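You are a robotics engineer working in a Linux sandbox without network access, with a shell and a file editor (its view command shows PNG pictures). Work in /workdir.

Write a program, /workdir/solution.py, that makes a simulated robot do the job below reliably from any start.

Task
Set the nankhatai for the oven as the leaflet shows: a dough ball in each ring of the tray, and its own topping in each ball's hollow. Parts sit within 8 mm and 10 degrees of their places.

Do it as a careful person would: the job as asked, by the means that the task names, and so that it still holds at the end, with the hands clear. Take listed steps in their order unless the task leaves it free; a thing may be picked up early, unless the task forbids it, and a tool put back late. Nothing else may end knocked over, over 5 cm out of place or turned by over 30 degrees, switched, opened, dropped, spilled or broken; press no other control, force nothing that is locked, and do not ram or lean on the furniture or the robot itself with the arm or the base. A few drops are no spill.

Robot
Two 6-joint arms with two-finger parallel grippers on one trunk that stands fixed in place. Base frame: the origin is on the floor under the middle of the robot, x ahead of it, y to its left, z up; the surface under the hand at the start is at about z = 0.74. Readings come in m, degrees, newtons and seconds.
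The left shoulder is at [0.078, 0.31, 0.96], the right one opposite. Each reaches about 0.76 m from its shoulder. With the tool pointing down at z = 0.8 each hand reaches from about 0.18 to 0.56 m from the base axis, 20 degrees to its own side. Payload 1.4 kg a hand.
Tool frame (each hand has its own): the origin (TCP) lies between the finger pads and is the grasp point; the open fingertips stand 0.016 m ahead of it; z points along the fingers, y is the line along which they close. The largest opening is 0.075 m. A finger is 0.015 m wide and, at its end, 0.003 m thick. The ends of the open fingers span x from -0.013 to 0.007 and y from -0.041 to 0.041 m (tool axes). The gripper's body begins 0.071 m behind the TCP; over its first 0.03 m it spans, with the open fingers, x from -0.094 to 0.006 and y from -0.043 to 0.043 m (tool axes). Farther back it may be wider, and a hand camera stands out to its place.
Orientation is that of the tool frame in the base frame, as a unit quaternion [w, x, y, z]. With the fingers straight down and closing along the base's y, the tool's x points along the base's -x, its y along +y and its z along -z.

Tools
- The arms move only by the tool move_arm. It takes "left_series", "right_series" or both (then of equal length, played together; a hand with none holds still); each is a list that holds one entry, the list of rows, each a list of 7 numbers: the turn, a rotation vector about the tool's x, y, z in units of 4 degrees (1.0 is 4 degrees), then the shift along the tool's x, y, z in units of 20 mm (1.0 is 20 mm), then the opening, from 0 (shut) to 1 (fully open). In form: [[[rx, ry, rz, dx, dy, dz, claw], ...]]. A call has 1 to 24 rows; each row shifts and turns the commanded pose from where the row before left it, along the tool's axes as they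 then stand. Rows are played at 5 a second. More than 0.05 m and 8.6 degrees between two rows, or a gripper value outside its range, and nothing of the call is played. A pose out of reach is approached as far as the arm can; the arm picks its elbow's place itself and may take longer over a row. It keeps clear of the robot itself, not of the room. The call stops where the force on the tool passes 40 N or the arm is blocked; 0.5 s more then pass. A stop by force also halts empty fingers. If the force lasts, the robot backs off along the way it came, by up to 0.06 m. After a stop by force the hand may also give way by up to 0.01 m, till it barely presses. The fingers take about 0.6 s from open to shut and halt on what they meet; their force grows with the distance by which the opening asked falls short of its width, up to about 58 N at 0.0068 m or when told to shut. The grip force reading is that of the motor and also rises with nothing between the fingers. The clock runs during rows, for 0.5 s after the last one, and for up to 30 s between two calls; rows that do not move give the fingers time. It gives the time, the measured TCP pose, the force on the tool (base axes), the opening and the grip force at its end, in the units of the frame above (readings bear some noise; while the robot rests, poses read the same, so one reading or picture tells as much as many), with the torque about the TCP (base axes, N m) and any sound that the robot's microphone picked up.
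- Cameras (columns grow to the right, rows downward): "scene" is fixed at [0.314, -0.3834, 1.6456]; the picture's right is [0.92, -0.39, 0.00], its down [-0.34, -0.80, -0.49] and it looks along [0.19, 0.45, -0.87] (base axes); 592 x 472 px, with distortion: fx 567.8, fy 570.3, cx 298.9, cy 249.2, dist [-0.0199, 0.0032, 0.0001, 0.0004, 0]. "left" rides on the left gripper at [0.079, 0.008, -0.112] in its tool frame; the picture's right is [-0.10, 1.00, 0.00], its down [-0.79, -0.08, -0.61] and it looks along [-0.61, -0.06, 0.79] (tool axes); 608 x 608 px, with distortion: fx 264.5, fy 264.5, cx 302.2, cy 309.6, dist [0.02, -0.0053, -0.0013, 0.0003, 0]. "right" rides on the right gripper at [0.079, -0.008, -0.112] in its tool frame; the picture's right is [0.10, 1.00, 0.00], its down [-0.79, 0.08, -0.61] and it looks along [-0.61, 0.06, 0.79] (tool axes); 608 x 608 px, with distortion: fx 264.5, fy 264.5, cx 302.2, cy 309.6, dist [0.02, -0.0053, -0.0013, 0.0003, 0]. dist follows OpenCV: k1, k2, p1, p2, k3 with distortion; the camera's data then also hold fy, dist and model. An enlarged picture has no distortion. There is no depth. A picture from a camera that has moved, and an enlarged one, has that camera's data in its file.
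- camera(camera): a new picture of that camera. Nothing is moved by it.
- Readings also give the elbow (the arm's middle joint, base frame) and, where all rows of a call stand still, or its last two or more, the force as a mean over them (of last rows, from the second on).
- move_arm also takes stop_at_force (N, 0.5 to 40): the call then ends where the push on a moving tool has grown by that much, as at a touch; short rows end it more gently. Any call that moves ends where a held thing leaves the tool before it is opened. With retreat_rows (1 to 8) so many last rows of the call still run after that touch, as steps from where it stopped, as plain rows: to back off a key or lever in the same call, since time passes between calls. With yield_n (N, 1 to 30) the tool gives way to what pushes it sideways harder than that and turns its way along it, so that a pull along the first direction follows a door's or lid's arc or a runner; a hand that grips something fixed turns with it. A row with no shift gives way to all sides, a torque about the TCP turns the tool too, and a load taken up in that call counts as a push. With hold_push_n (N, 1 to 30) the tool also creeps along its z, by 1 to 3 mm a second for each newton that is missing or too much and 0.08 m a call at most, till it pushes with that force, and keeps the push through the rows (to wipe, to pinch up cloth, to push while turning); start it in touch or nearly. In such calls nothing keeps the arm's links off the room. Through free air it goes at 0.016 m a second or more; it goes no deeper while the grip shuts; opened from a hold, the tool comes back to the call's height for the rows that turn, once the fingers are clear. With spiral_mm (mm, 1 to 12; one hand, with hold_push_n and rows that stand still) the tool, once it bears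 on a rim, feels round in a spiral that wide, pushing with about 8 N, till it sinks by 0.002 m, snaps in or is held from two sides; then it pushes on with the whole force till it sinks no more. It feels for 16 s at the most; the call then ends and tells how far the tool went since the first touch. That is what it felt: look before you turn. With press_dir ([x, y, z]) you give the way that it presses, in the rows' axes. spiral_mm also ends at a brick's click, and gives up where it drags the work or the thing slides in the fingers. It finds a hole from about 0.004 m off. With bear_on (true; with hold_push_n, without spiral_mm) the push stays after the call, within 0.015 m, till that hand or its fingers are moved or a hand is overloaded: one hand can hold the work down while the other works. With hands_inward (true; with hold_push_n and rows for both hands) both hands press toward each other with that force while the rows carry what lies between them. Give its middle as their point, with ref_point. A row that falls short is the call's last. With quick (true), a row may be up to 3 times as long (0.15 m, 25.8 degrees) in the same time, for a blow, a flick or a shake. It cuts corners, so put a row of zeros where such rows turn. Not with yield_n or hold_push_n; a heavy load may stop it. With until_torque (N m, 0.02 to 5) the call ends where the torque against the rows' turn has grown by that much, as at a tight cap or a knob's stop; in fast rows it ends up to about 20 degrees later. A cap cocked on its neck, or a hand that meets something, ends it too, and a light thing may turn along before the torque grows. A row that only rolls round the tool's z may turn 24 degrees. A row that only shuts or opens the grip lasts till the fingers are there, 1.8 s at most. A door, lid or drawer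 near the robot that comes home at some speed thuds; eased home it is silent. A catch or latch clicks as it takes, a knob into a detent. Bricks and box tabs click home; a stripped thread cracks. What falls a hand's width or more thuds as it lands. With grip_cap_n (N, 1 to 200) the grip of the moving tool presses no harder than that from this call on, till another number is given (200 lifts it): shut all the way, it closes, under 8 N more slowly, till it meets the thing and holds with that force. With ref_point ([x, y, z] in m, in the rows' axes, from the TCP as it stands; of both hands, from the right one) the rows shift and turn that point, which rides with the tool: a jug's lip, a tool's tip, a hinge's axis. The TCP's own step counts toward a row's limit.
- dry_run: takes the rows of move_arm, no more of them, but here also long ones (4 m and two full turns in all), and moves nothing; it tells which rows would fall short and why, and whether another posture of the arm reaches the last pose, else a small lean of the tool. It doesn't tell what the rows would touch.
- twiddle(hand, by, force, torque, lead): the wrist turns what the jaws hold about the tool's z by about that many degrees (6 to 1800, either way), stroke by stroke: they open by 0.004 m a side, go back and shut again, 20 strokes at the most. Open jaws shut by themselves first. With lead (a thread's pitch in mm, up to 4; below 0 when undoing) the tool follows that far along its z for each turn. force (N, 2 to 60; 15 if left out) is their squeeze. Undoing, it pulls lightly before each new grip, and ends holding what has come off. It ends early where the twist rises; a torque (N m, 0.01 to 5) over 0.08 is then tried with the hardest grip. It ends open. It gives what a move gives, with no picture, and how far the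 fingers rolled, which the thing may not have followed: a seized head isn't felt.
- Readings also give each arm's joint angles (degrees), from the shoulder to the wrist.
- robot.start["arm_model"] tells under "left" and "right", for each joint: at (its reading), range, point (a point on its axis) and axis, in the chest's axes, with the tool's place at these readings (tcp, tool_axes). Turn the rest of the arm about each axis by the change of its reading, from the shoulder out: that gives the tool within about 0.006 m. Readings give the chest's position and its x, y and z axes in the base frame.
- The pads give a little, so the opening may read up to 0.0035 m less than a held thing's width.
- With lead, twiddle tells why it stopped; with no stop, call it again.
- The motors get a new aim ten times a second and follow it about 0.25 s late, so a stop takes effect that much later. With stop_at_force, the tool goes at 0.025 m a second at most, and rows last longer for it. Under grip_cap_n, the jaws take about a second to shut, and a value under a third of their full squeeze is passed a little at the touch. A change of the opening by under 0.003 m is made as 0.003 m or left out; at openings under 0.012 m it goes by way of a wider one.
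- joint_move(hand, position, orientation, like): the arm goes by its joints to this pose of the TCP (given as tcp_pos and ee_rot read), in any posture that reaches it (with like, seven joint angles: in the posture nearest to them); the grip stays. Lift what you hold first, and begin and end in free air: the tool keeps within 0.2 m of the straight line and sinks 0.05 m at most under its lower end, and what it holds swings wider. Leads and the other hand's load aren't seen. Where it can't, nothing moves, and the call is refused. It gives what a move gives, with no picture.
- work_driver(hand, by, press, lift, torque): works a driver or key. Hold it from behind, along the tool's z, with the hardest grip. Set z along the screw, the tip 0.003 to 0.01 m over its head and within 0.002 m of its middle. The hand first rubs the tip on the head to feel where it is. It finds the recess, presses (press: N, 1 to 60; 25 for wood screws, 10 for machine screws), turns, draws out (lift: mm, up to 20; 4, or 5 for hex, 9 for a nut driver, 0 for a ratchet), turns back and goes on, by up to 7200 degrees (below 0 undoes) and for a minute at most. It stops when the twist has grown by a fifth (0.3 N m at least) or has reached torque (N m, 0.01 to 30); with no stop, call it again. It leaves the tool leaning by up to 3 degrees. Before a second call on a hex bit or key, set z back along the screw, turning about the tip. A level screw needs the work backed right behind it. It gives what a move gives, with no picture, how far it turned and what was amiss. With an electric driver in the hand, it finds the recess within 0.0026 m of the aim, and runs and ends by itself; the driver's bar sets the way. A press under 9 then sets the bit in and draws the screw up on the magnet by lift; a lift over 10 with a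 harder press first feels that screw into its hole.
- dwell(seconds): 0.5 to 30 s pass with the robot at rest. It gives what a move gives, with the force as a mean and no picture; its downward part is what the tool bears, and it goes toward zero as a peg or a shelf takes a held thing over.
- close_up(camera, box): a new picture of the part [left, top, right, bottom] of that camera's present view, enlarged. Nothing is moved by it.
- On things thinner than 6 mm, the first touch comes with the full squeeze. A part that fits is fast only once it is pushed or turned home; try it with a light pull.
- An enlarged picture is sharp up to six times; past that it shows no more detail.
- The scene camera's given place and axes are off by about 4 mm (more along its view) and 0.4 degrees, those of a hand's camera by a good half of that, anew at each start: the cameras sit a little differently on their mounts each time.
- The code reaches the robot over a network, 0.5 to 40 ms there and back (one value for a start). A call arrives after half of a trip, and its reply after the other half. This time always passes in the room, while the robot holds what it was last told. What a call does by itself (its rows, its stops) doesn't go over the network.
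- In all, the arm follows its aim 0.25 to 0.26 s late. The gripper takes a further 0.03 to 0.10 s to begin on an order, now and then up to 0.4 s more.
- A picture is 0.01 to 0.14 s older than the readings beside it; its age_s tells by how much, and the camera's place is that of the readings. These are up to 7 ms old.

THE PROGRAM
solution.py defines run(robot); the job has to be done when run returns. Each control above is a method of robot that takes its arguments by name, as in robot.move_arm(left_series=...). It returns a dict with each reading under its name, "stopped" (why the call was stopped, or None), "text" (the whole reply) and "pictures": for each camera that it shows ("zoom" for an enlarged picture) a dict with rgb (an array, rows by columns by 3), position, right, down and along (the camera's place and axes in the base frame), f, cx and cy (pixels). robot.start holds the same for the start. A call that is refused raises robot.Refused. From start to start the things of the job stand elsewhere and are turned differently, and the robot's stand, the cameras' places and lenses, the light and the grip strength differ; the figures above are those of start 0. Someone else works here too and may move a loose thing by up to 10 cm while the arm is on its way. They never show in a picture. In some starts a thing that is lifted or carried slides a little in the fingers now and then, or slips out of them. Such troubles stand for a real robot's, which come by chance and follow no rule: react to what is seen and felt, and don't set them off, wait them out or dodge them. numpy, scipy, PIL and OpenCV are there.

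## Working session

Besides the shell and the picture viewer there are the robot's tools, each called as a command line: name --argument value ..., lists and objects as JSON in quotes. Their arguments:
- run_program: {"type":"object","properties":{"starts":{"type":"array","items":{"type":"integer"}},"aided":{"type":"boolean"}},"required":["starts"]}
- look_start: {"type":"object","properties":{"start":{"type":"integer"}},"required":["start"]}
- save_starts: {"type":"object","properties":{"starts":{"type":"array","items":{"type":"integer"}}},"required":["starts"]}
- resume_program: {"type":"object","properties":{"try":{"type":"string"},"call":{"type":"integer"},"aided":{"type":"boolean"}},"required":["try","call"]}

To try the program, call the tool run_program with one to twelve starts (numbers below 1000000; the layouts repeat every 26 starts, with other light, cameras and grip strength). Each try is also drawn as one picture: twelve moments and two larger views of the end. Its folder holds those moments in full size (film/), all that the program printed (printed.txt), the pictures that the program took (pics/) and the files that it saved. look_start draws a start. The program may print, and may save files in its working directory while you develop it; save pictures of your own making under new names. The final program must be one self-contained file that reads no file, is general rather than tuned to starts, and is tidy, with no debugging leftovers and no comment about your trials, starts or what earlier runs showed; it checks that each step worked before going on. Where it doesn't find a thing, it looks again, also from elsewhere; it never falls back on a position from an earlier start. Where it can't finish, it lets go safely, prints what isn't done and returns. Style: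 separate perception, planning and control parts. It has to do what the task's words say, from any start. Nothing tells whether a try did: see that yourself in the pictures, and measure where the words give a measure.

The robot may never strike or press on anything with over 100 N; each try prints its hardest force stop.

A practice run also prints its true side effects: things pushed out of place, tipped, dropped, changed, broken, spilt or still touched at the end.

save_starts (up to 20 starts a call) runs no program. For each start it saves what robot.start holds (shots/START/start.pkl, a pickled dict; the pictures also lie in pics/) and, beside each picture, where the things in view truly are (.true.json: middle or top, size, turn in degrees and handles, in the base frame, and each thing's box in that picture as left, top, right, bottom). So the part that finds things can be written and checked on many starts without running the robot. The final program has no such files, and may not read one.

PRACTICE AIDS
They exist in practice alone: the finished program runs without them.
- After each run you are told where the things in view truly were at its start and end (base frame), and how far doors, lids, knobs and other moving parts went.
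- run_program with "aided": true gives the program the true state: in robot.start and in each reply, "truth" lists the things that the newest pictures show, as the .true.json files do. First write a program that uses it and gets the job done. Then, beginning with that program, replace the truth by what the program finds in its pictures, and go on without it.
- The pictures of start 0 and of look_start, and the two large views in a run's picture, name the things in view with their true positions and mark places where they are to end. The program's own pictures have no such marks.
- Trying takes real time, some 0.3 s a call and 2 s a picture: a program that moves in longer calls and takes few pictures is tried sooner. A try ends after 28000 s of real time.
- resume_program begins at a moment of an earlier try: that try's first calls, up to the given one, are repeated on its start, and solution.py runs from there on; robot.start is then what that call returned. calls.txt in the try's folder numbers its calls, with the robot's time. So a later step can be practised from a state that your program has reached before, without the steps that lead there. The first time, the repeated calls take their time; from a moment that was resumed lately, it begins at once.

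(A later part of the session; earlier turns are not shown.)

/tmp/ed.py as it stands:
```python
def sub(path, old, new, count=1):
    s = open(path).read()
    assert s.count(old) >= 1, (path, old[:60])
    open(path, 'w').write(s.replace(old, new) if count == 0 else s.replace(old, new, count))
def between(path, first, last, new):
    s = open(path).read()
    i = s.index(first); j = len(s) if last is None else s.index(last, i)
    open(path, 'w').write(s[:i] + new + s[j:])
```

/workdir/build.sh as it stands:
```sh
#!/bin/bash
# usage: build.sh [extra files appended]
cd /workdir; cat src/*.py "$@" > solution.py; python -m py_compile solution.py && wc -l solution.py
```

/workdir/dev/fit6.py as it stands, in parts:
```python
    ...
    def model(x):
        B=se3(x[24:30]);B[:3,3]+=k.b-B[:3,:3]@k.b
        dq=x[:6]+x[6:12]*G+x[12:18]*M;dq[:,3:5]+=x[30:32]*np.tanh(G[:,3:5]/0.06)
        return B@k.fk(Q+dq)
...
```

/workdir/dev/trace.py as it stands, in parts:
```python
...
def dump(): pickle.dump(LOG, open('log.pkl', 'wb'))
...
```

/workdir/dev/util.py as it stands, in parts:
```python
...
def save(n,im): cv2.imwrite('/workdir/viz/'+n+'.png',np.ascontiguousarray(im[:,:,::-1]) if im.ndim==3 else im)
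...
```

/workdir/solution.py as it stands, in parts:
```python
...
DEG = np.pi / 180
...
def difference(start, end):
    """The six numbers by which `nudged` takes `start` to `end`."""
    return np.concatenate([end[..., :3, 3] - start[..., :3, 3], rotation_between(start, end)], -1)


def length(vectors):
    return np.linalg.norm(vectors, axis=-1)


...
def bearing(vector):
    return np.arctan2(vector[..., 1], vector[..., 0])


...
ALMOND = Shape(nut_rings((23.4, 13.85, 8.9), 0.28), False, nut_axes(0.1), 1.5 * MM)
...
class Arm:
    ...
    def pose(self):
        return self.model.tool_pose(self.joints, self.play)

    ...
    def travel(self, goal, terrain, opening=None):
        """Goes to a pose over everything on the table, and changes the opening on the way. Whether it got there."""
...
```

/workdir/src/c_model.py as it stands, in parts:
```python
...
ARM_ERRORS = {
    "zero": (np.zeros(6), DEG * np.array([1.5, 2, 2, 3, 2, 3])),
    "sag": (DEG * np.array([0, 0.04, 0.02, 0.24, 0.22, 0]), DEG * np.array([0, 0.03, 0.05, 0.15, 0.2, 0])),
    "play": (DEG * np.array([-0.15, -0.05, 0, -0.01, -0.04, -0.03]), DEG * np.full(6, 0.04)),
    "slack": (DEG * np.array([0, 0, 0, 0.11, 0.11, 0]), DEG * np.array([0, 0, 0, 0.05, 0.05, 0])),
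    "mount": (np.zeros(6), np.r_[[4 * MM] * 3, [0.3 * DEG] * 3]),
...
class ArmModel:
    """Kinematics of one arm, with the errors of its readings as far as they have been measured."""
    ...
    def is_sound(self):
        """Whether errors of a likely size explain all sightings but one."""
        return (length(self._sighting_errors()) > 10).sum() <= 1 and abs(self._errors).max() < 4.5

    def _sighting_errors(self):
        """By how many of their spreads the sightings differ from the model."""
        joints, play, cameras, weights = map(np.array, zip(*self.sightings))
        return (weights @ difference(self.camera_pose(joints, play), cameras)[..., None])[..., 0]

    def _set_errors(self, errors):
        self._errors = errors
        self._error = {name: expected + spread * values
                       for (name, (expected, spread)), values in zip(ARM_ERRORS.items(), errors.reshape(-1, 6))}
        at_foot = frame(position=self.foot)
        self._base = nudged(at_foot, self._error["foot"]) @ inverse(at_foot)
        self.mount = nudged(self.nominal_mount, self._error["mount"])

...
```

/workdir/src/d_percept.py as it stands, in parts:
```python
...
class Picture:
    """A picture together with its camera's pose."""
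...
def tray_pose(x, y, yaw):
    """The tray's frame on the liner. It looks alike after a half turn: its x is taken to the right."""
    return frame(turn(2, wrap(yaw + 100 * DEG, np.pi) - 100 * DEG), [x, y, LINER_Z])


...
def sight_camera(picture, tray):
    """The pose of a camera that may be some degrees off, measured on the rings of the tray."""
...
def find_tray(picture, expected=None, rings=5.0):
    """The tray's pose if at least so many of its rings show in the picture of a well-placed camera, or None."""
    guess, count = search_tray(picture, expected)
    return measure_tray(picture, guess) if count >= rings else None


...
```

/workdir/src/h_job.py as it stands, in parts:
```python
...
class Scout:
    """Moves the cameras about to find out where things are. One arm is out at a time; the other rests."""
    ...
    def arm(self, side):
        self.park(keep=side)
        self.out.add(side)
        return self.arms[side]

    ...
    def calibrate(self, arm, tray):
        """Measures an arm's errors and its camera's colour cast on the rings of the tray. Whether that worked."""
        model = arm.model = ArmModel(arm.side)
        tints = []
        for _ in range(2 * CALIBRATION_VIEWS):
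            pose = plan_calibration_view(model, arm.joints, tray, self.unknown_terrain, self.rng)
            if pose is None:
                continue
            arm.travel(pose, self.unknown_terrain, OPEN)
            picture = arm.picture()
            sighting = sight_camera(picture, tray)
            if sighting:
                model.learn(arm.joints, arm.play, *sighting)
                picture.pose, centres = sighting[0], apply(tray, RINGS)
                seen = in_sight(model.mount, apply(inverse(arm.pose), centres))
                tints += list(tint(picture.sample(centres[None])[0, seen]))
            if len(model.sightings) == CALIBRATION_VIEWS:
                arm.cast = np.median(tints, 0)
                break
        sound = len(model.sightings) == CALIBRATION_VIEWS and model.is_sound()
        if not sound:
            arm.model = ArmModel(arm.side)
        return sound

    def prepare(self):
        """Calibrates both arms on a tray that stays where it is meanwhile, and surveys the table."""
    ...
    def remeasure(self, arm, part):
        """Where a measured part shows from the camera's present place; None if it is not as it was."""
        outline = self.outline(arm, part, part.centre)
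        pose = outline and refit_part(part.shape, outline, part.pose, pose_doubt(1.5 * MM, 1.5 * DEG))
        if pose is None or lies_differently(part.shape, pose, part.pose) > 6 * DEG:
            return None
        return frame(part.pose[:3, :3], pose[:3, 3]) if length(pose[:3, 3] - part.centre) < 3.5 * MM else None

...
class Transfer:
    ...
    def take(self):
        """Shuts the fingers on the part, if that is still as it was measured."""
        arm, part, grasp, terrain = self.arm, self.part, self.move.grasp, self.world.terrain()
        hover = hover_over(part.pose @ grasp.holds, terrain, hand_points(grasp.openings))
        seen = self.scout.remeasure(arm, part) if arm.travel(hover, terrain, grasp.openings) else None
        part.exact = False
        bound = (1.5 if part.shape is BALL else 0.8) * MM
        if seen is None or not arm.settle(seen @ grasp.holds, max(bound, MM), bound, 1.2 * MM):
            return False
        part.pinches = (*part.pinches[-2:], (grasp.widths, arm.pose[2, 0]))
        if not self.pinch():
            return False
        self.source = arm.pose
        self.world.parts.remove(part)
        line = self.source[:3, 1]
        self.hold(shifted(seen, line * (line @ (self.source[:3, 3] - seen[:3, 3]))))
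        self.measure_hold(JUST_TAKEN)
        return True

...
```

```bash
cd /workdir; cp solution.py solution_041.py.bak; ls runs/041_start202 runs/041_start202/pics | head -90 | tr '\n' ' '; awk '{print $4}' runs/041_start202/calls.txt | uniq -c | tr '\n' ' ' | cut -c1-600; ls runs/041_start205/pics | wc -l; nproc; grep -n "def sight_camera" -A48 src/d_percept*.py | cut -d- -f3- | cut -c1-150
```

```text
runs/041_start202: calls.txt film film.png pics printed.txt solution.py  runs/041_start202/pics: 000_left.json 000_left.png 000_right.json 000_right.png 000_scene.json 000_scene.png 004_scene.json 004_scene.png 005_scene.json 005_scene.png 009_left.json 009_left.png 012_left.json 012_left.png 014_left.json 014_left.png 017_left.json 017_left.png 019_left.json 019_left.png 022_left.json 022_left.png 024_left.json 024_left.png 027_left.json 027_left.png 029_left.json 029_left.png 032_left.json 032_left.png 034_left.json 034_left.png 037_scene.json 037_scene.png 038_scene.json 038_scene.png 042_left.json 042_left.png 045_left.json 045_left.png 047_left.json 047_left.png 051_left.json 051_left.png 053_left.json 053_left.png 056_left.json 056_left.png 058_left.json 058_left.png 062_left.json 062_left.png 064_left.json 064_left.png 067_left.json 067_left.png 069_left.json 069_left.png 072_scene.json 072_scene.png 073_scene.json 073_scene.png 077_left.json 077_left.png 079_left.json 079_left.png 082_left.json 082_left.png 084_left.json 084_left.png 087_left.json 087_left.png 089_left.json 089_left.png 093_left.json 093_left.png 096_left.json 096_left.png 098_left.json 098_left.png 101_left.json       2 move_arm       2 camera       2 move_arm       1 camera       1 move_arm       1 camera       1 move_arm       1 camera       1 move_arm       1 camera       1 move_arm       1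 camera       1 move_arm       1 camera       1 move_arm       1 camera       1 move_arm       1 camera       1 move_arm       1 camera       1 move_arm       1 camera       1 move_arm       1 camera       1 move_arm       2 camera       2 move_arm       1 camera       1 move_arm       1 camera       1 move_arm       1 camera       2 move_arm       1 camera       1 move_arm       1 camera       1 move_arm       1
2846
2
src/d_percept.py:164:def sight_camera(picture, tray):
    """The pose of a camera that may be some degrees off, measured on the rings of the tray."""
    seen, count = search_tray(picture, tray)
    if count < 2.5:
        return None
    if seen[:3, 0] @ tray[:3, 0] < 0:
        seen = seen @ frame(turn(2, np.pi))
    for _ in range(3):
        picture.pose = tray @ inverse(seen) @ picture.pose
        fit = fit_rings(picture, tray, np.r_[[40 * MM] * 3, [8 * DEG] * 3])
        if fit is None:
            break
        picture.pose = fit[0]
        seen = best_repeat(picture, tray)
        if seen is tray:
            return fit
    return None


def measure_tray(picture, guess):
    """The tray's pose as a well-placed camera sees it near a guess, or None."""
    fit = fit_rings(picture, guess, np.r_[[10 * MM] * 2, 3 * MM, [0.3 * DEG] * 2, 3 * DEG])
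    if fit is None:
        return None
    seen = picture.pose @ inverse(fit[0]) @ guess
    return frame(turn(2, bearing(seen[:3, 0])), at_height(picture.eye, seen[:3, 3], LINER_Z))


def find_tray(picture, expected=None, rings=5.0):
    """The tray's pose if at least so many of its rings show in the picture of a well-placed camera, or None."""
    guess, count = search_tray(picture, expected)
    return measure_tray(picture, guess) if count >= rings else None


def is_same_tray(tray, other):
    return (length(tray[:3, 3] - other[:3, 3]) < 4 * MM
            and abs(wrap(bearing(tray[:3, 0]) - bearing(other[:3, 0]), np.pi)) < 2 * DEG)


def has_moved(picture, tray):
    """Whether a picture that may show only a few of the rings tells that the tray is no longer at this pose."""
    seen = find_tray(picture, tray, 2.5)
    if seen is None or is_same_tray(seen, tray):
        return False
    return not any(is_same_tray(seen, pose) for pose in repeats(tray)) or best_repeat(picture, tray) is not tray
```

View /workdir/runs/041_start202/film.png

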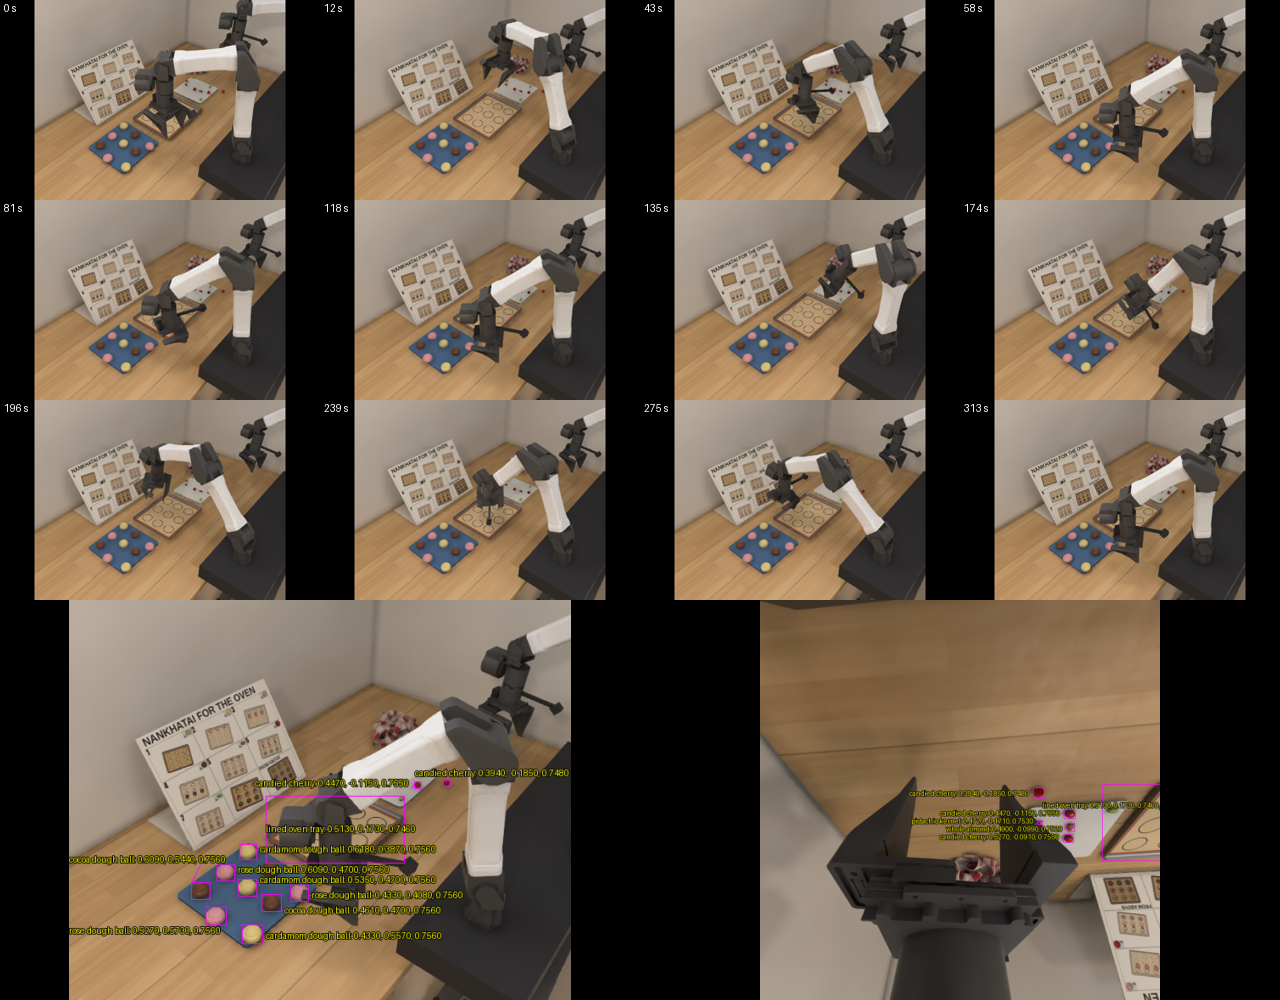

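View /workdir/runs/041_start205/film.png

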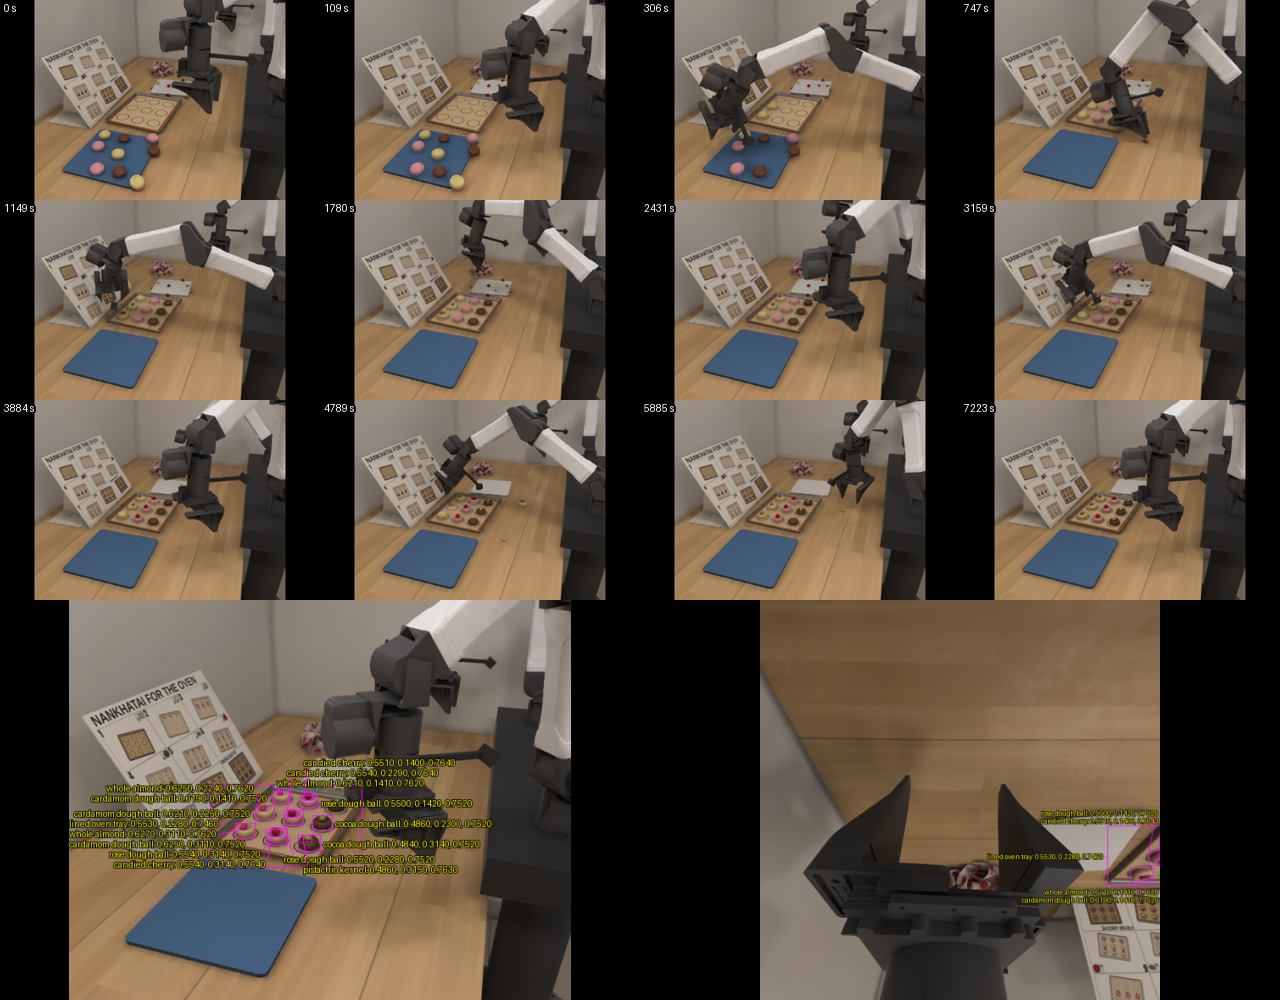

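```bash
cd /workdir; cat runs/041_start202/pics/009_left.json | cut -c1-700; sed -n 1,50p src/d_percept.py | grep -n "class Picture" -A22; cat > dev/t_cal202.py <<'E'
import sys,glob,json,os,numpy as np
from PIL import Image
sys.path.insert(0,'/workdir'); exec(open('/workdir/solution.py').read())
np.set_printoptions(precision=1,suppress=True,linewidth=200)
d='/workdir/runs/041_start202/pics/'
def load(f):
    m=json.load(open(f)); m['rgb']=np.array(Image.open(f[:-5]+'.png').convert('RGB')); return m
trays=[]
for f in sorted(glob.glob(d+'*_scene.json'))[1:]:
    T=find_tray(Picture(load(f))); print(f[-14:], T is not None and (T[:3,3]*1000, bearing(T[:3,0])/DEG)); trays.append((f[-14:-11],T))
import pickle
out=[]
for f in sorted(glob.glob(d+'*_left.json'))[1:24]:
    n=f[-13:-10]; tray=[T for k,T in trays if k<n and T is not None]
    tray=tray[-1] if tray else tray_pose(0.513,0.173,-89*DEG)
    p=Picture(load(f)); read=p.pose.copy()
    s=sight_camera(p,tray)
    print(n, s is not None and (difference(read,s[0])*np.r_[[1000]*3,[1/DEG]*3]), s is not None and np.sqrt(np.diag(s[1]))*np.r_[[1000]*3,[1/DEG]*3])
    out.append((n,read,s))
pickle.dump(out,open('/tmp/c202.pkl','wb'))
E
timeout 200 python dev/t_cal202.py
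```

```text
{"position": [0.4307, 0.2899, 1.1082], "right": [0.982, 0.0742, 0.1739], "down": [-0.0417, -0.8124, 0.5816], "along": [0.1844, -0.5784, -0.7946], "f": 264.5, "cx": 302.2, "cy": 309.6, "fy": 264.5, "dist": [0.02, -0.0053, -0.0013, 0.0003, 0], "model": "radial", "age_s": 0.044}
6:class Picture:
7-    """A picture together with its camera's pose."""
8-
9-    def __init__(self, data, pose=None, cast=None):
10-        self.rgb = np.asarray(data["rgb"], np.float32)
11-        self.cast = cast        # the liner's tint as this camera sees it
12-        self.focal = np.array([data["f"], data.get("fy", data["f"])])
13-        self.centre = np.array([data["cx"], data["cy"]])
14-        self.distortion = np.array(data.get("dist", np.zeros(5)), float)
15-        if pose is None:
16-            axes = np.array([data["right"], data["down"], data["along"]], float).T
17-            pose = frame(Rotation.from_matrix(axes).as_matrix(), data["position"])
18-        self.pose = pose
19-
20-    def project(self, points):
21-        """Pixels (column, row) of points."""
22-        local = apply(inverse(self.pose), points)
23-        x, y = np.moveaxis(local[..., :2] / np.maximum(local[..., 2:], 1e-3), -1, 0)
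24-        k1, k2, p1, p2, k3 = self.distortion
25-        r2 = np.minimum(x * x + y * y, 4)
26-        gain = 1 + r2 * (k1 + r2 * (k2 + r2 * k3))
27-        return self.centre + self.focal * np.stack([x * gain + 2 * p1 * x * y + p2 * (r2 + 2 * x * x),
28-                                                    y * gain + 2 * p2 * x * y + p1 * (r2 + 2 * y * y)], -1)
004_scene.json False
005_scene.json False
037_scene.json False
038_scene.json False
072_scene.json False
073_scene.json False
106_scene.json False
107_scene.json False
137_scene.json False
138_scene.json False
168_scene.json False
169_scene.json False
009 [22.1 -6.2  5.5  2.6  2.  -7.4] [0.8 0.6 0.4 0.1 0.1 0. ]
012 [ 8.3  7.8 -0.3  4.3 -0.7 -6.1] [0.2 0.2 0.3 0.  0.  0. ]
014 [13.6 11.3  4.4  4.5  0.6 -7. ] [0.2 0.2 0.2 0.  0.1 0. ]
017 [12.5  5.1  3.6  3.   0.8 -7.1] [0.2 0.1 0.2 0.  0.  0. ]
019 [13.8 10.4  3.8  6.3 -1.2 -5.2] [0.1 0.1 0.1 0.  0.  0. ]
022 [-9.7  7.  -3.9  5.1  3.1 -6.7] [0.2 0.3 0.3 0.  0.  0. ]
024 [-12.7  -4.7  -0.8  -0.1  -1.5  -7.5] [0.3 0.3 0.5 0.1 0.1 0. ]
027 [-13.    0.2   3.    0.9   3.7  -7.5] [0.2 0.3 0.2 0.1 0.1 0. ]
029 [-10.7   0.7  -1.    0.   -1.4  -7.2] [0.4 0.3 0.1 0.1 0.1 0. ]
032 [-12.4   3.6  -4.6   4.2   2.7  -6.8] [0.1 0.2 0.2 0.  0.  0. ]
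034 [-14.5  -7.6  -1.2   0.9  -0.2  -7.7] [0.2 0.3 0.3 0.1 0.1 0. ]
042 [ 18.4 -20.8   2.4   4.5   3.   -6.8] [1.1 1.  0.2 0.1 0.2 0. ]
045 [18.7 -0.5  2.1  1.4 -0.5 -7.5] [0.3 0.2 0.3 0.  0.1 0. ]
047 [17.5  6.1  7.1  4.2  0.8 -7.1] [0.2 0.2 0.2 0.  0.  0. ]
051 [-12.3  -1.1  -0.7   0.9   0.3  -7.8] [0.2 0.3 0.3 0.  0.  0. ]
053 [-10.6   6.9   0.8   3.4   4.2  -7. ] [0.2 0.1 0.1 0.  0.  0. ]
056 [-13.8 -11.3  -1.9   0.9  -1.5  -7.4] [0.3 0.3 0.2 0.1 0.1 0. ]
058 [ -7.8 -77.5  -1.3   5.    3.8  -5.8] [0.1 0.2 0.2 0.  0.  0. ]
062 [17.4  2.2 -0.9  2.6 -3.2 -5.2] [0.1 0.1 0.2 0.  0.  0. ]
064 [ 19.7 -18.2  -1.3   0.5   1.1  -7.6] [0.3 0.3 0.1 0.1 0.1 0. ]
067 [17.7  0.9  2.1  3.6 -3.  -5.5] [0.1 0.1 0.2 0.  0.  0. ]
069 [ 3.7  7.6 -1.9  4.6 -0.1 -5.8] [0.1 0.1 0.1 0.  0.  0. ]
077 [ 23.3 -13.    5.6   3.9   3.5  -7. ] [0.9 0.8 0.2 0.1 0.1 0. ]
```

```bash
cd /workdir; python - <<'E'
import glob,json,numpy as np
d='runs/041_start205/'
T={int(l.split()[0]):float(l.split()[1]) for l in open(d+'calls.txt') if l.split()[0].isdigit()}
last=None;out=[]
for f in sorted(glob.glob(d+'pics/*zoom*.json'),key=lambda f:int(f.split('/')[-1].split('_')[0])):
    m=json.load(open(f)); n=int(f.split('/')[-1].split('_')[0])
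    p=np.array(m['position']); h,w=m.get('height',0),m.get('width',0)
    if not out: print(f,{k:v for k,v in m.items()})
    out.append((n,p,m))
print(len(out))
E
ls runs/041_start205/pics | sed -n 400,410p; head -3 runs/041_start205/calls.txt
```

```text
runs/041_start205/pics/100_zoom.json {'position': [0.4379, 0.5992, 0.8681], 'right': [-0.9486, -0.3163, -0.0047], 'down': [-0.1742, 0.5098, 0.8425], 'along': [-0.2641, 0.8, -0.5387], 'f': 721.4, 'cx': 304.5, 'cy': 761.3, 'age_s': 0.117}
867
1406_zoom.png
1407_left.json
1407_left.png
1409_zoom.json
1409_zoom.png
1411_zoom.json
1411_zoom.png
1414_left.json
1414_left.png
1416_left.json
1416_left.png
1 2.6 s move_arm
2 5.2 s move_arm
3 5.2 s camera
```

```bash
cd /workdir; sed -n 75,163p src/d_percept.py; cat > dev/t_205.py <<'E'
import glob,json,numpy as np
from PIL import Image, ImageDraw
d='/workdir/runs/041_start205/'
T={int(l.split()[0]):float(l.split()[1]) for l in open(d+'calls.txt') if l.split()[0].isdigit()}
F=sorted(glob.glob(d+'pics/*zoom.png'),key=lambda f:int(f.split('/')[-1].split('_')[0]))
def sheet(F,name,cols=20,s=80):
    W=Image.new('RGB',(cols*s,s*((len(F)+cols-1)//cols)))
    for i,f in enumerate(F):
        n=int(f.split('/')[-1].split('_')[0]); im=Image.open(f).convert('RGB').resize((s,s)); ImageDraw.Draw(im).text((1,0),'%d'%n,fill=(0,255,255)); W.paste(im,(i%cols*s,i//cols*s))
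    W.save('/workdir/viz/'+name)
sheet(F[70:430],'a.png'); sheet(F[430:],'b.png')
print([(n,T[n]) for n in range(200,3485,200)])
E
python dev/t_205.py
```

```text
def search_tray(picture, expected=None):
    """The rough pose of the tray by its printed rings, and how many of them show."""
    grid = Grid((0.28, -0.3), (0.76, 0.58))
    view = picture.sample(grid.points(LINER_Z))
    paper = cv2.morphologyEx(view, cv2.MORPH_CLOSE, disc(4))
    ink = np.clip(5 * (1 - view[..., 0] / (paper[..., 0] + 1)) - 0.5, 0, 1) * (paper[..., 0] > 1.15 * paper[..., 2])
    radius = RING_RADIUS / grid.cell
    rings = 3 * band_mean(ink, radius - 3, radius + 3) - 3 * band_mean(ink, radius + 5, radius + 10)
    rings = np.clip(cv2.GaussianBlur(cv2.dilate(rings, disc(5)), (0, 0), 3), 0, 0.6)[::2, ::2] / 0.6
    padded = np.pad(rings, 60)
    places = grid.points(LINER_Z)[::2, ::2]
    doubt = 0 if expected is None else (length(places - expected[:3, 3]) / 0.06) ** 2
    best = (-np.inf, 0, None)
    for yaw in DEG * np.arange(-180, 0, 2):
        steps = 60 + np.rint(RINGS @ turn(2, yaw).T / (2 * grid.cell)).astype(int)
        count = sum(padded[i:i + rings.shape[0], j:j + rings.shape[1]] for i, j, _ in steps)
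        score = count - doubt
        if expected is not None:
            score = score - (wrap(yaw - bearing(expected[:3, 0]), np.pi) / (15 * DEG)) ** 2
        cell = np.unravel_index(score.argmax(), score.shape)
        if score[cell] > best[0]:
            best = (score[cell], count[cell], tray_pose(*places[cell][:2], yaw))
    return best[2], best[1]


def trace_rings(picture, tray, reach):
    """Points on the printed rings, searched for within `reach` of where the tray's pose puts them.

    Gives their rays in the camera's frame, their rings' numbers and the pixels to a metre there.
    """
    offsets = np.linspace(-reach, reach, 41)
    spokes = heading(np.linspace(0, 2 * np.pi, 48, endpoint=False))
    lines = RINGS[:, None, None] + spokes[None, :, None] * (RING_RADIUS + offsets)[:, None]
    lines = apply(tray, lines.reshape(-1, len(offsets), 3))
    colours = picture.sample(lines)
    light = colours[..., 0] + colours[..., 1]
    inside, outside, darkest = light[:, :4].mean(1), light[:, -4:].mean(1), light.min(1)
    paper = np.minimum(inside, outside)
    ink = np.maximum((0.75 * paper + 0.25 * darkest)[:, None] - light, 0) + 1e-9
    middle = ink @ offsets / ink.sum(1)
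    spread = np.sqrt((ink * (offsets - middle[:, None]) ** 2).sum(1) / ink.sum(1))
    scale = length(picture.project(lines[:, -1]) - picture.project(lines[:, 0])) / (2 * reach)
    good = ((darkest < 0.8 * paper) & (abs(inside - outside) < 0.15 * paper) & (paper > 100)
            & (spread < np.hypot(0.9 * MM, 0.6 / np.maximum(scale, 1))) & (scale > 300)
            & (colours[:, 0, 0] > 1.15 * colours[:, 0, 2]))
    points = lines[:, 0] + (lines[:, -1] - lines[:, 0]) * ((middle + reach) / (2 * reach))[:, None]
    return apply(inverse(picture.pose), points[good]), np.nonzero(good)[0] // len(spokes), scale[good]


def fit_rings(picture, tray, camera_doubt):
    """The camera's pose that makes the picture show the rings on `tray`, with its covariance, or None.

    `camera_doubt` gives six spreads by which the picture's own pose may be off.
    """
    given, change = picture.pose, np.zeros(6)
    centres = apply(tray, RINGS)
    for reach in MM * np.array([8, 8, 4, 3, 3]):
        picture.pose = nudged(given, change * camera_doubt)
        rays, numbers, scale = trace_rings(picture, tray, reach)
        picture.pose = given

        def misfit(trial):
            camera = nudged(given, trial * camera_doubt)
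            way = rays @ camera[:3, :3].T
            points = camera[:3, 3] + way * ((LINER_Z - camera[2, 3]) / way[:, 2:])
            return np.r_[(length(points - centres[numbers]) - RING_RADIUS) * scale / 0.4, trial]

        fit = least_squares(misfit, change, loss="soft_l1")
        if len(rays) >= 25:     # balls in the rings leave few points with bare liner far to both sides
            change = fit.x
    if len(rays) < 40 or np.median(abs(fit.fun)) > 0.8 or (np.bincount(numbers) >= 6).sum() < 3:
        return None
    covariance = np.linalg.inv(fit.jac.T @ fit.jac) * np.outer(camera_doubt, camera_doubt)
    return nudged(given, change * camera_doubt), covariance


def repeats(tray):
    """The tray's poses a whole ring away, at which a part of the pattern looks the same."""
    return [shifted(tray, tray[:3, :3] @ step) for step in RINGS if step.any()]


def best_repeat(picture, tray):
    """Of a pose that fits the pattern and its repeats, the one at which most of the rings show."""
    return max([tray, *repeats(tray)],
               key=lambda pose: len(trace_rings(picture, pose, 4 * MM)[0]) + 15 * (pose is tray))


[(200, 407.7), (400, 773.0), (600, 1196.5), (800, 1657.2), (1000, 2075.9), (1200, 2459.7), (1400, 2889.2), (1600, 3392.6), (1800, 3802.0), (2000, 4178.6), (2200, 4605.4), (2400, 5038.7), (2600, 5430.2), (2800, 5858.1), (3000, 6226.7), (3200, 6653.2), (3400, 7059.1)]
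```

View /workdir/runs/041_start202/pics/004_scene.png

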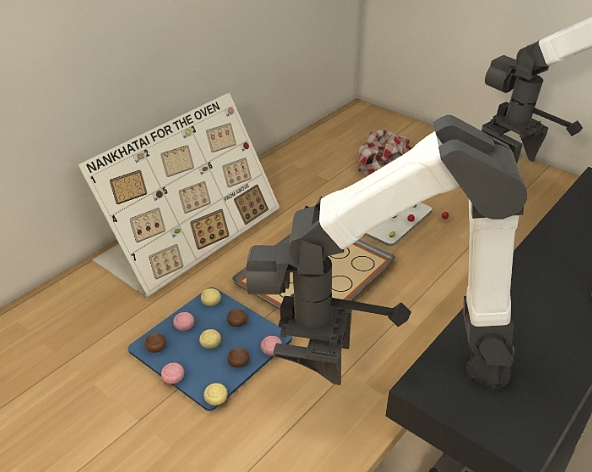

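View /workdir/viz/a.png

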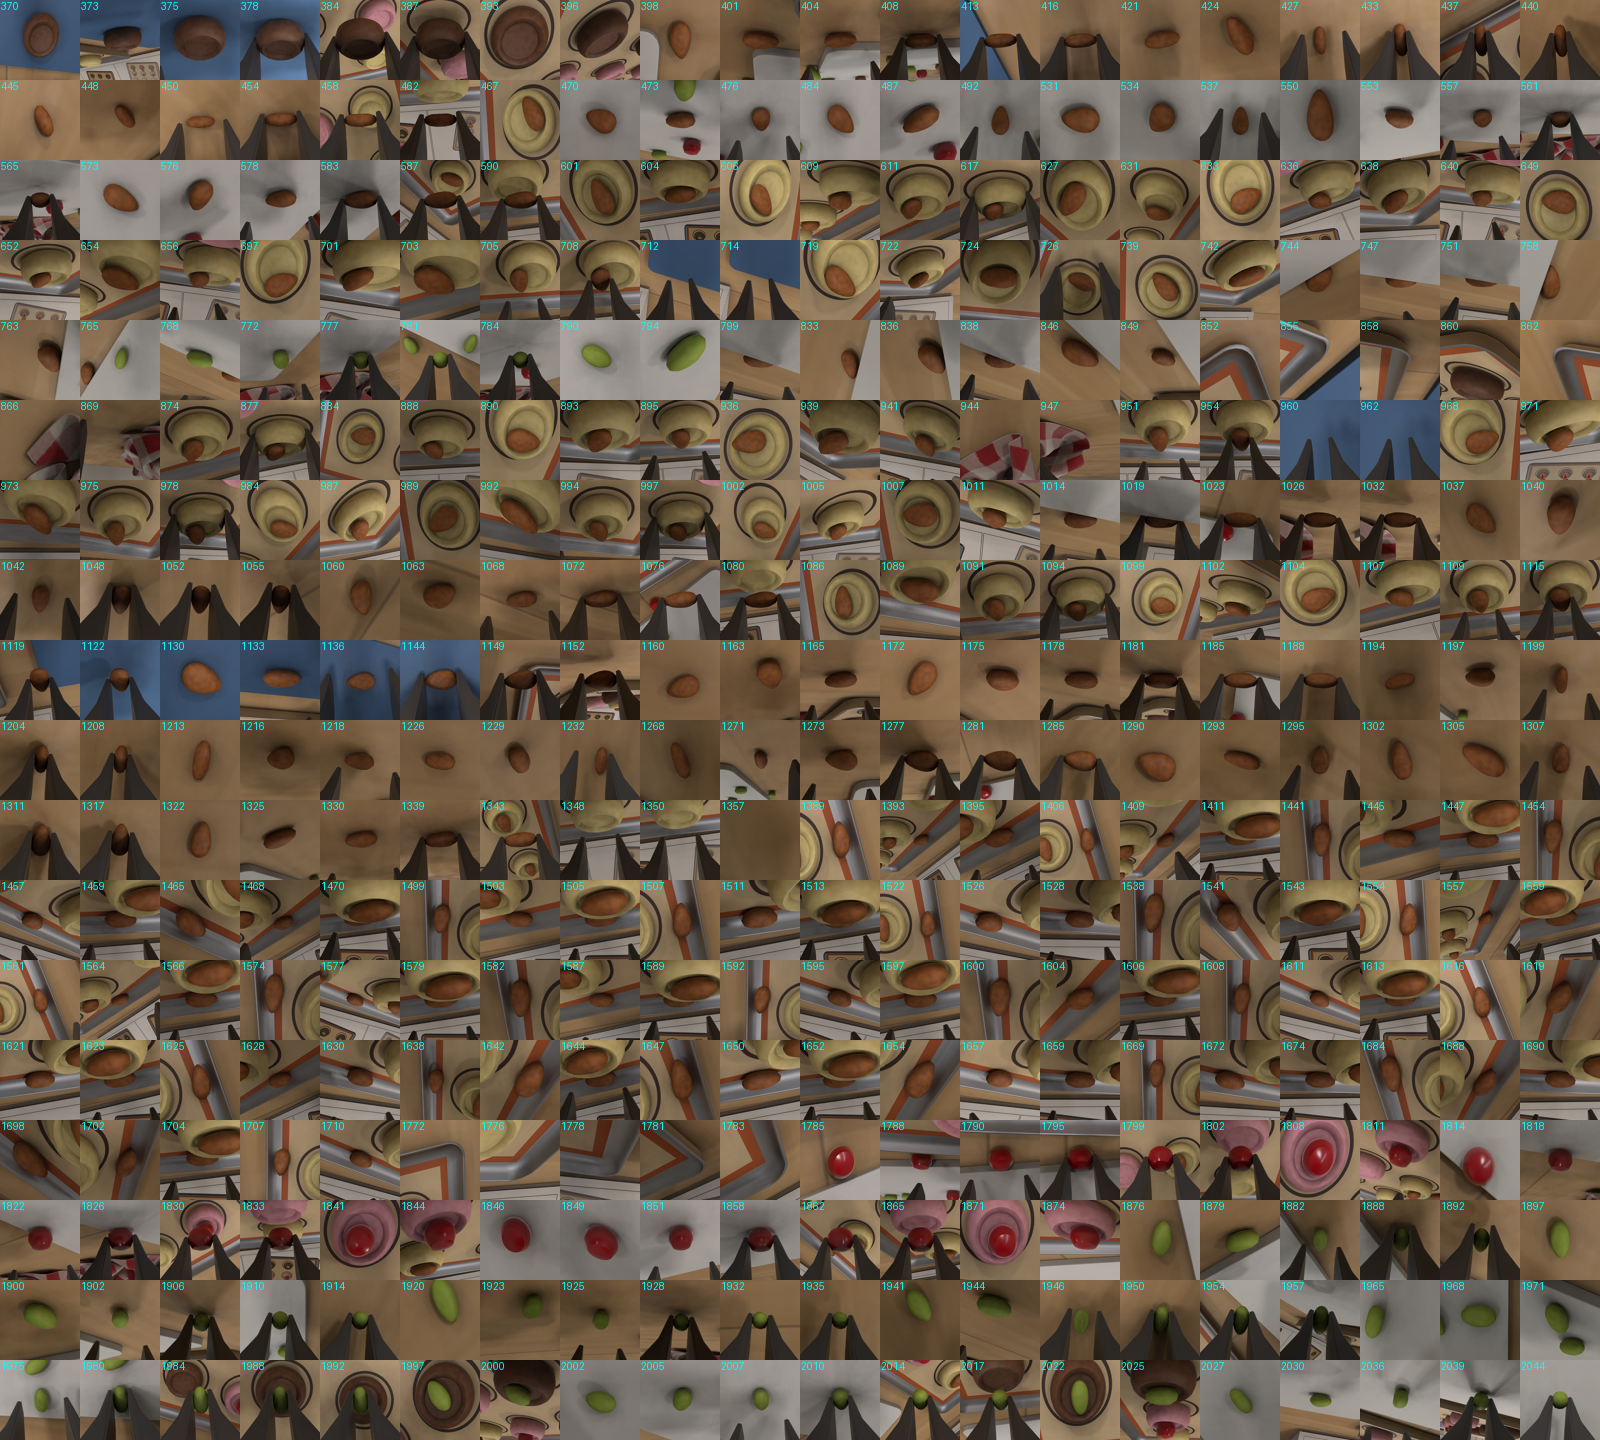

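View /workdir/viz/b.png

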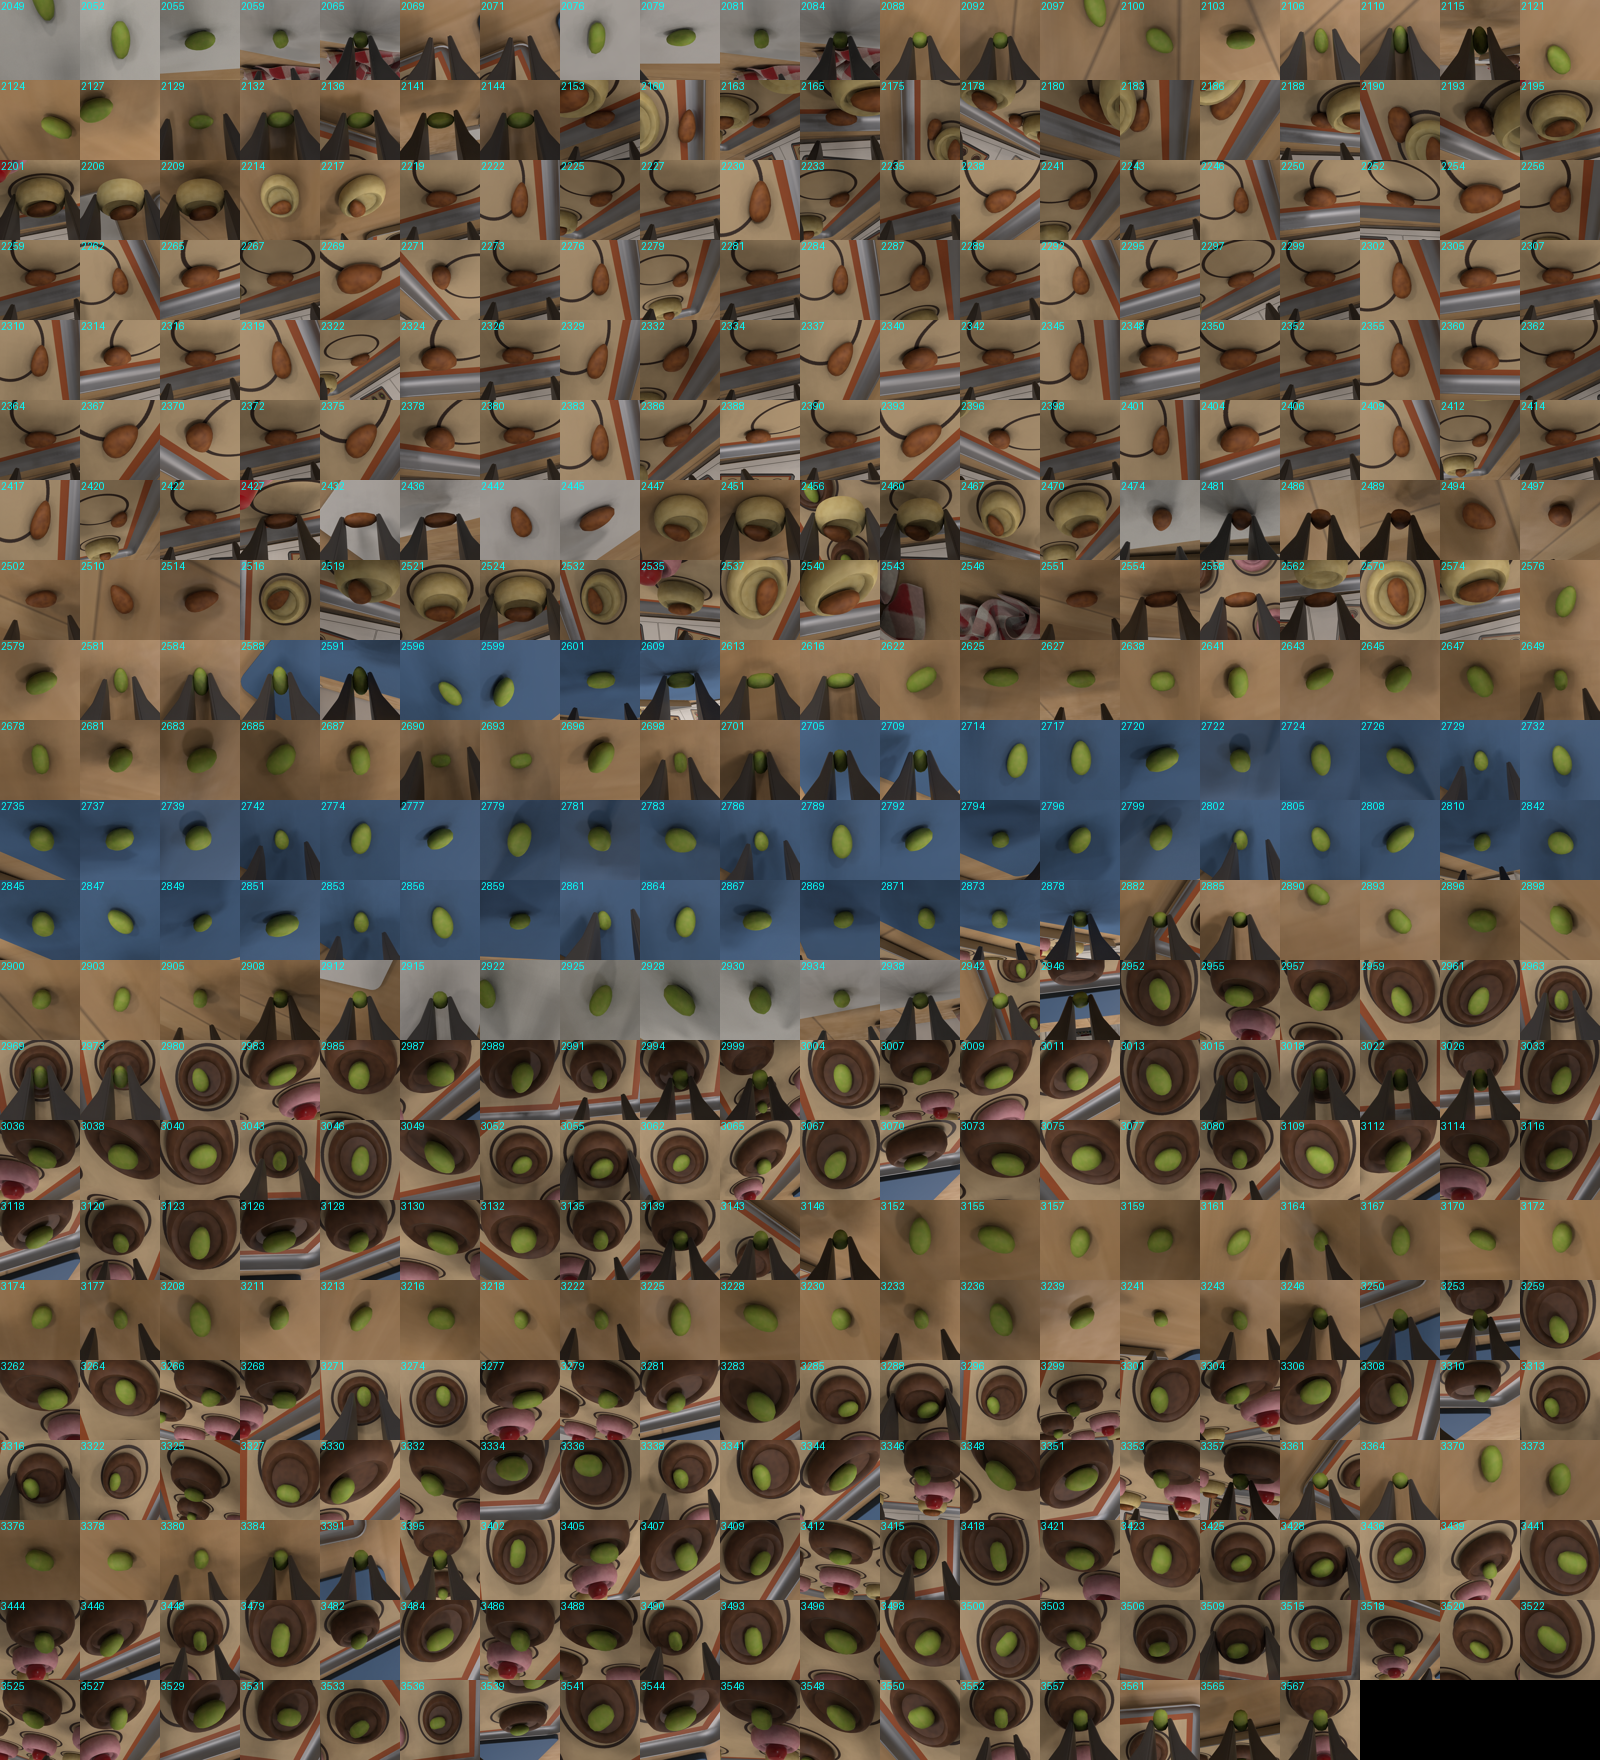

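```bash
cd /workdir; python - <<'E'
exec(open('/tmp/ed.py').read())
sub('src/c_model.py','''        """Whether errors of a likely size explain all sightings but one."""
        return (length(self._sighting_errors()) > 10).sum() <= 1 and abs(self._errors).max() < 4.5
''','''        """Whether errors of a likely size explain the sightings."""
        return self._explains_sightings() and abs(self._errors).max() < 4.5

    def forget_place(self):
        """Drops the errors that a wrongly placed tray would feign, and all of them if the sightings disagree."""
        kept = {name: np.full(6, name != "foot" and self._explains_sightings()) for name in ARM_ERRORS}
        kept["zero"][0] = False
        self._set_errors(self._errors * np.concatenate(list(kept.values())))

    def _explains_sightings(self):
        return len(self.sightings) > 6 and (length(self._sighting_errors()) > 10).sum() <= 1
''')
sub('src/h_job.py','''        if not sound:
            arm.model = ArmModel(arm.side)
''','''        if not sound:       # the rest still helps this hand to place the tray, should the scene camera not see it
            model.forget_place()
''')
sub('src/h_job.py','''        seen = self.scout.remeasure(arm, part) if arm.travel(hover, terrain, grasp.openings) else None
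        part.exact = False
''','''        arrived = arm.travel(hover, terrain, grasp.openings)
        seen = self.scout.remeasure(arm, part) if arrived else None
        if arrived and seen is None and part.failures > 2 and part.shape is ALMOND:
            seen = part.pose    # it shows badly from here, and the close looks keep finding it; it bears a poor grip
        part.exact = False
''')
E
./build.sh; cp solution.py /tmp/clean.py; cat > dev/exp_prep.py <<'E'

def run(robot):
    np.set_printoptions(precision=1, suppress=True, linewidth=200)
    sc = Scout(robot)
    lt, cal, fp = sc.locate_tray, sc.calibrate, ArmModel.forget_place
    def a():
        T = lt(); print('tray', T[:3, 3] * 1000, round(bearing(T[:3, 0]) / DEG, 1)); return T
    def b(arm, tray):
        ok = cal(arm, tray); print('cal', arm.side, ok, arm.model._errors[[0,1,2,3,4,5,30,31,32,33,34,35]]); return ok
    def c(m): print('unsound', m._errors[[0,1,2,3,4,5,30,31,32,33,34,35]], length(m._sighting_errors())); fp(m)
    sc.locate_tray, sc.calibrate, ArmModel.forget_place = a, b, c
    sc.survey = lambda tray: print('would survey')
    sc.prepare()
E
./build.sh dev/exp_prep.py; python dev/t_pinch.py 035 036 037 | grep -A1 pistachio | cut -c1-520
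```

```text
2383 solution.py
2396 solution.py
pistachio w10.0 5 squeeze 0.7
    0.0/1.2N -0.2/1.4N -0.4/2.5N -0.8/4.2N -0.8/5.4N | long: []
pistachio w11.4 176 squeeze 1.2
    -0.4/0.0N -1.0/0.7N -0.4/1.1N -0.6/1.3N -0.5/1.5N -0.6/1.6N -0.7/1.7N -0.6/1.8N -0.6/1.9N -0.5/2.1N -0.8/2.2N -1.0/2.4N -0.8/2.5N -0.8/2.6N -0.8/2.7N -0.9/2.8N -1.1/3.0N*1.5s -0.6/3.3N -1.0/3.6N -1.3/4.1N | long: [('start161', 739, -1.0, 1.5, 4.0), ('start158', 649, -0.9, 1.5, 2.7), ('start163', 668, -1.1, 1.5, 3.0), ('start163', 742, -0.8, 1.3, 2.2), ('start162', 1426, -0.6, 1.4, 3.2), ('start182', 736, -0.7, 1.2, 1.8), ('start177', 416, -0.8, 1.7, 2.1), ('start177', 969, -1.1, 1.6, 2.7)]
pistachio w20.2 57 squeeze 1.6
    -1.7/0.0N -3.2/0.0N -3.5/0.0N -3.5/0.1N -1.1/0.5N -0.7/0.9N -0.6/1.1N -1.1/1.6N -1.1/1.7N -0.7/1.7N -0.7/2.0N -0.8/2.0N -0.8/2.2N -0.8/2.3N -0.9/2.4N -0.8/2.6N -1.3/2.7N -1.0/3.0N -1.2/3.0N | long: [('start166', 750, -1.0, 1.3, 3.0)]
```

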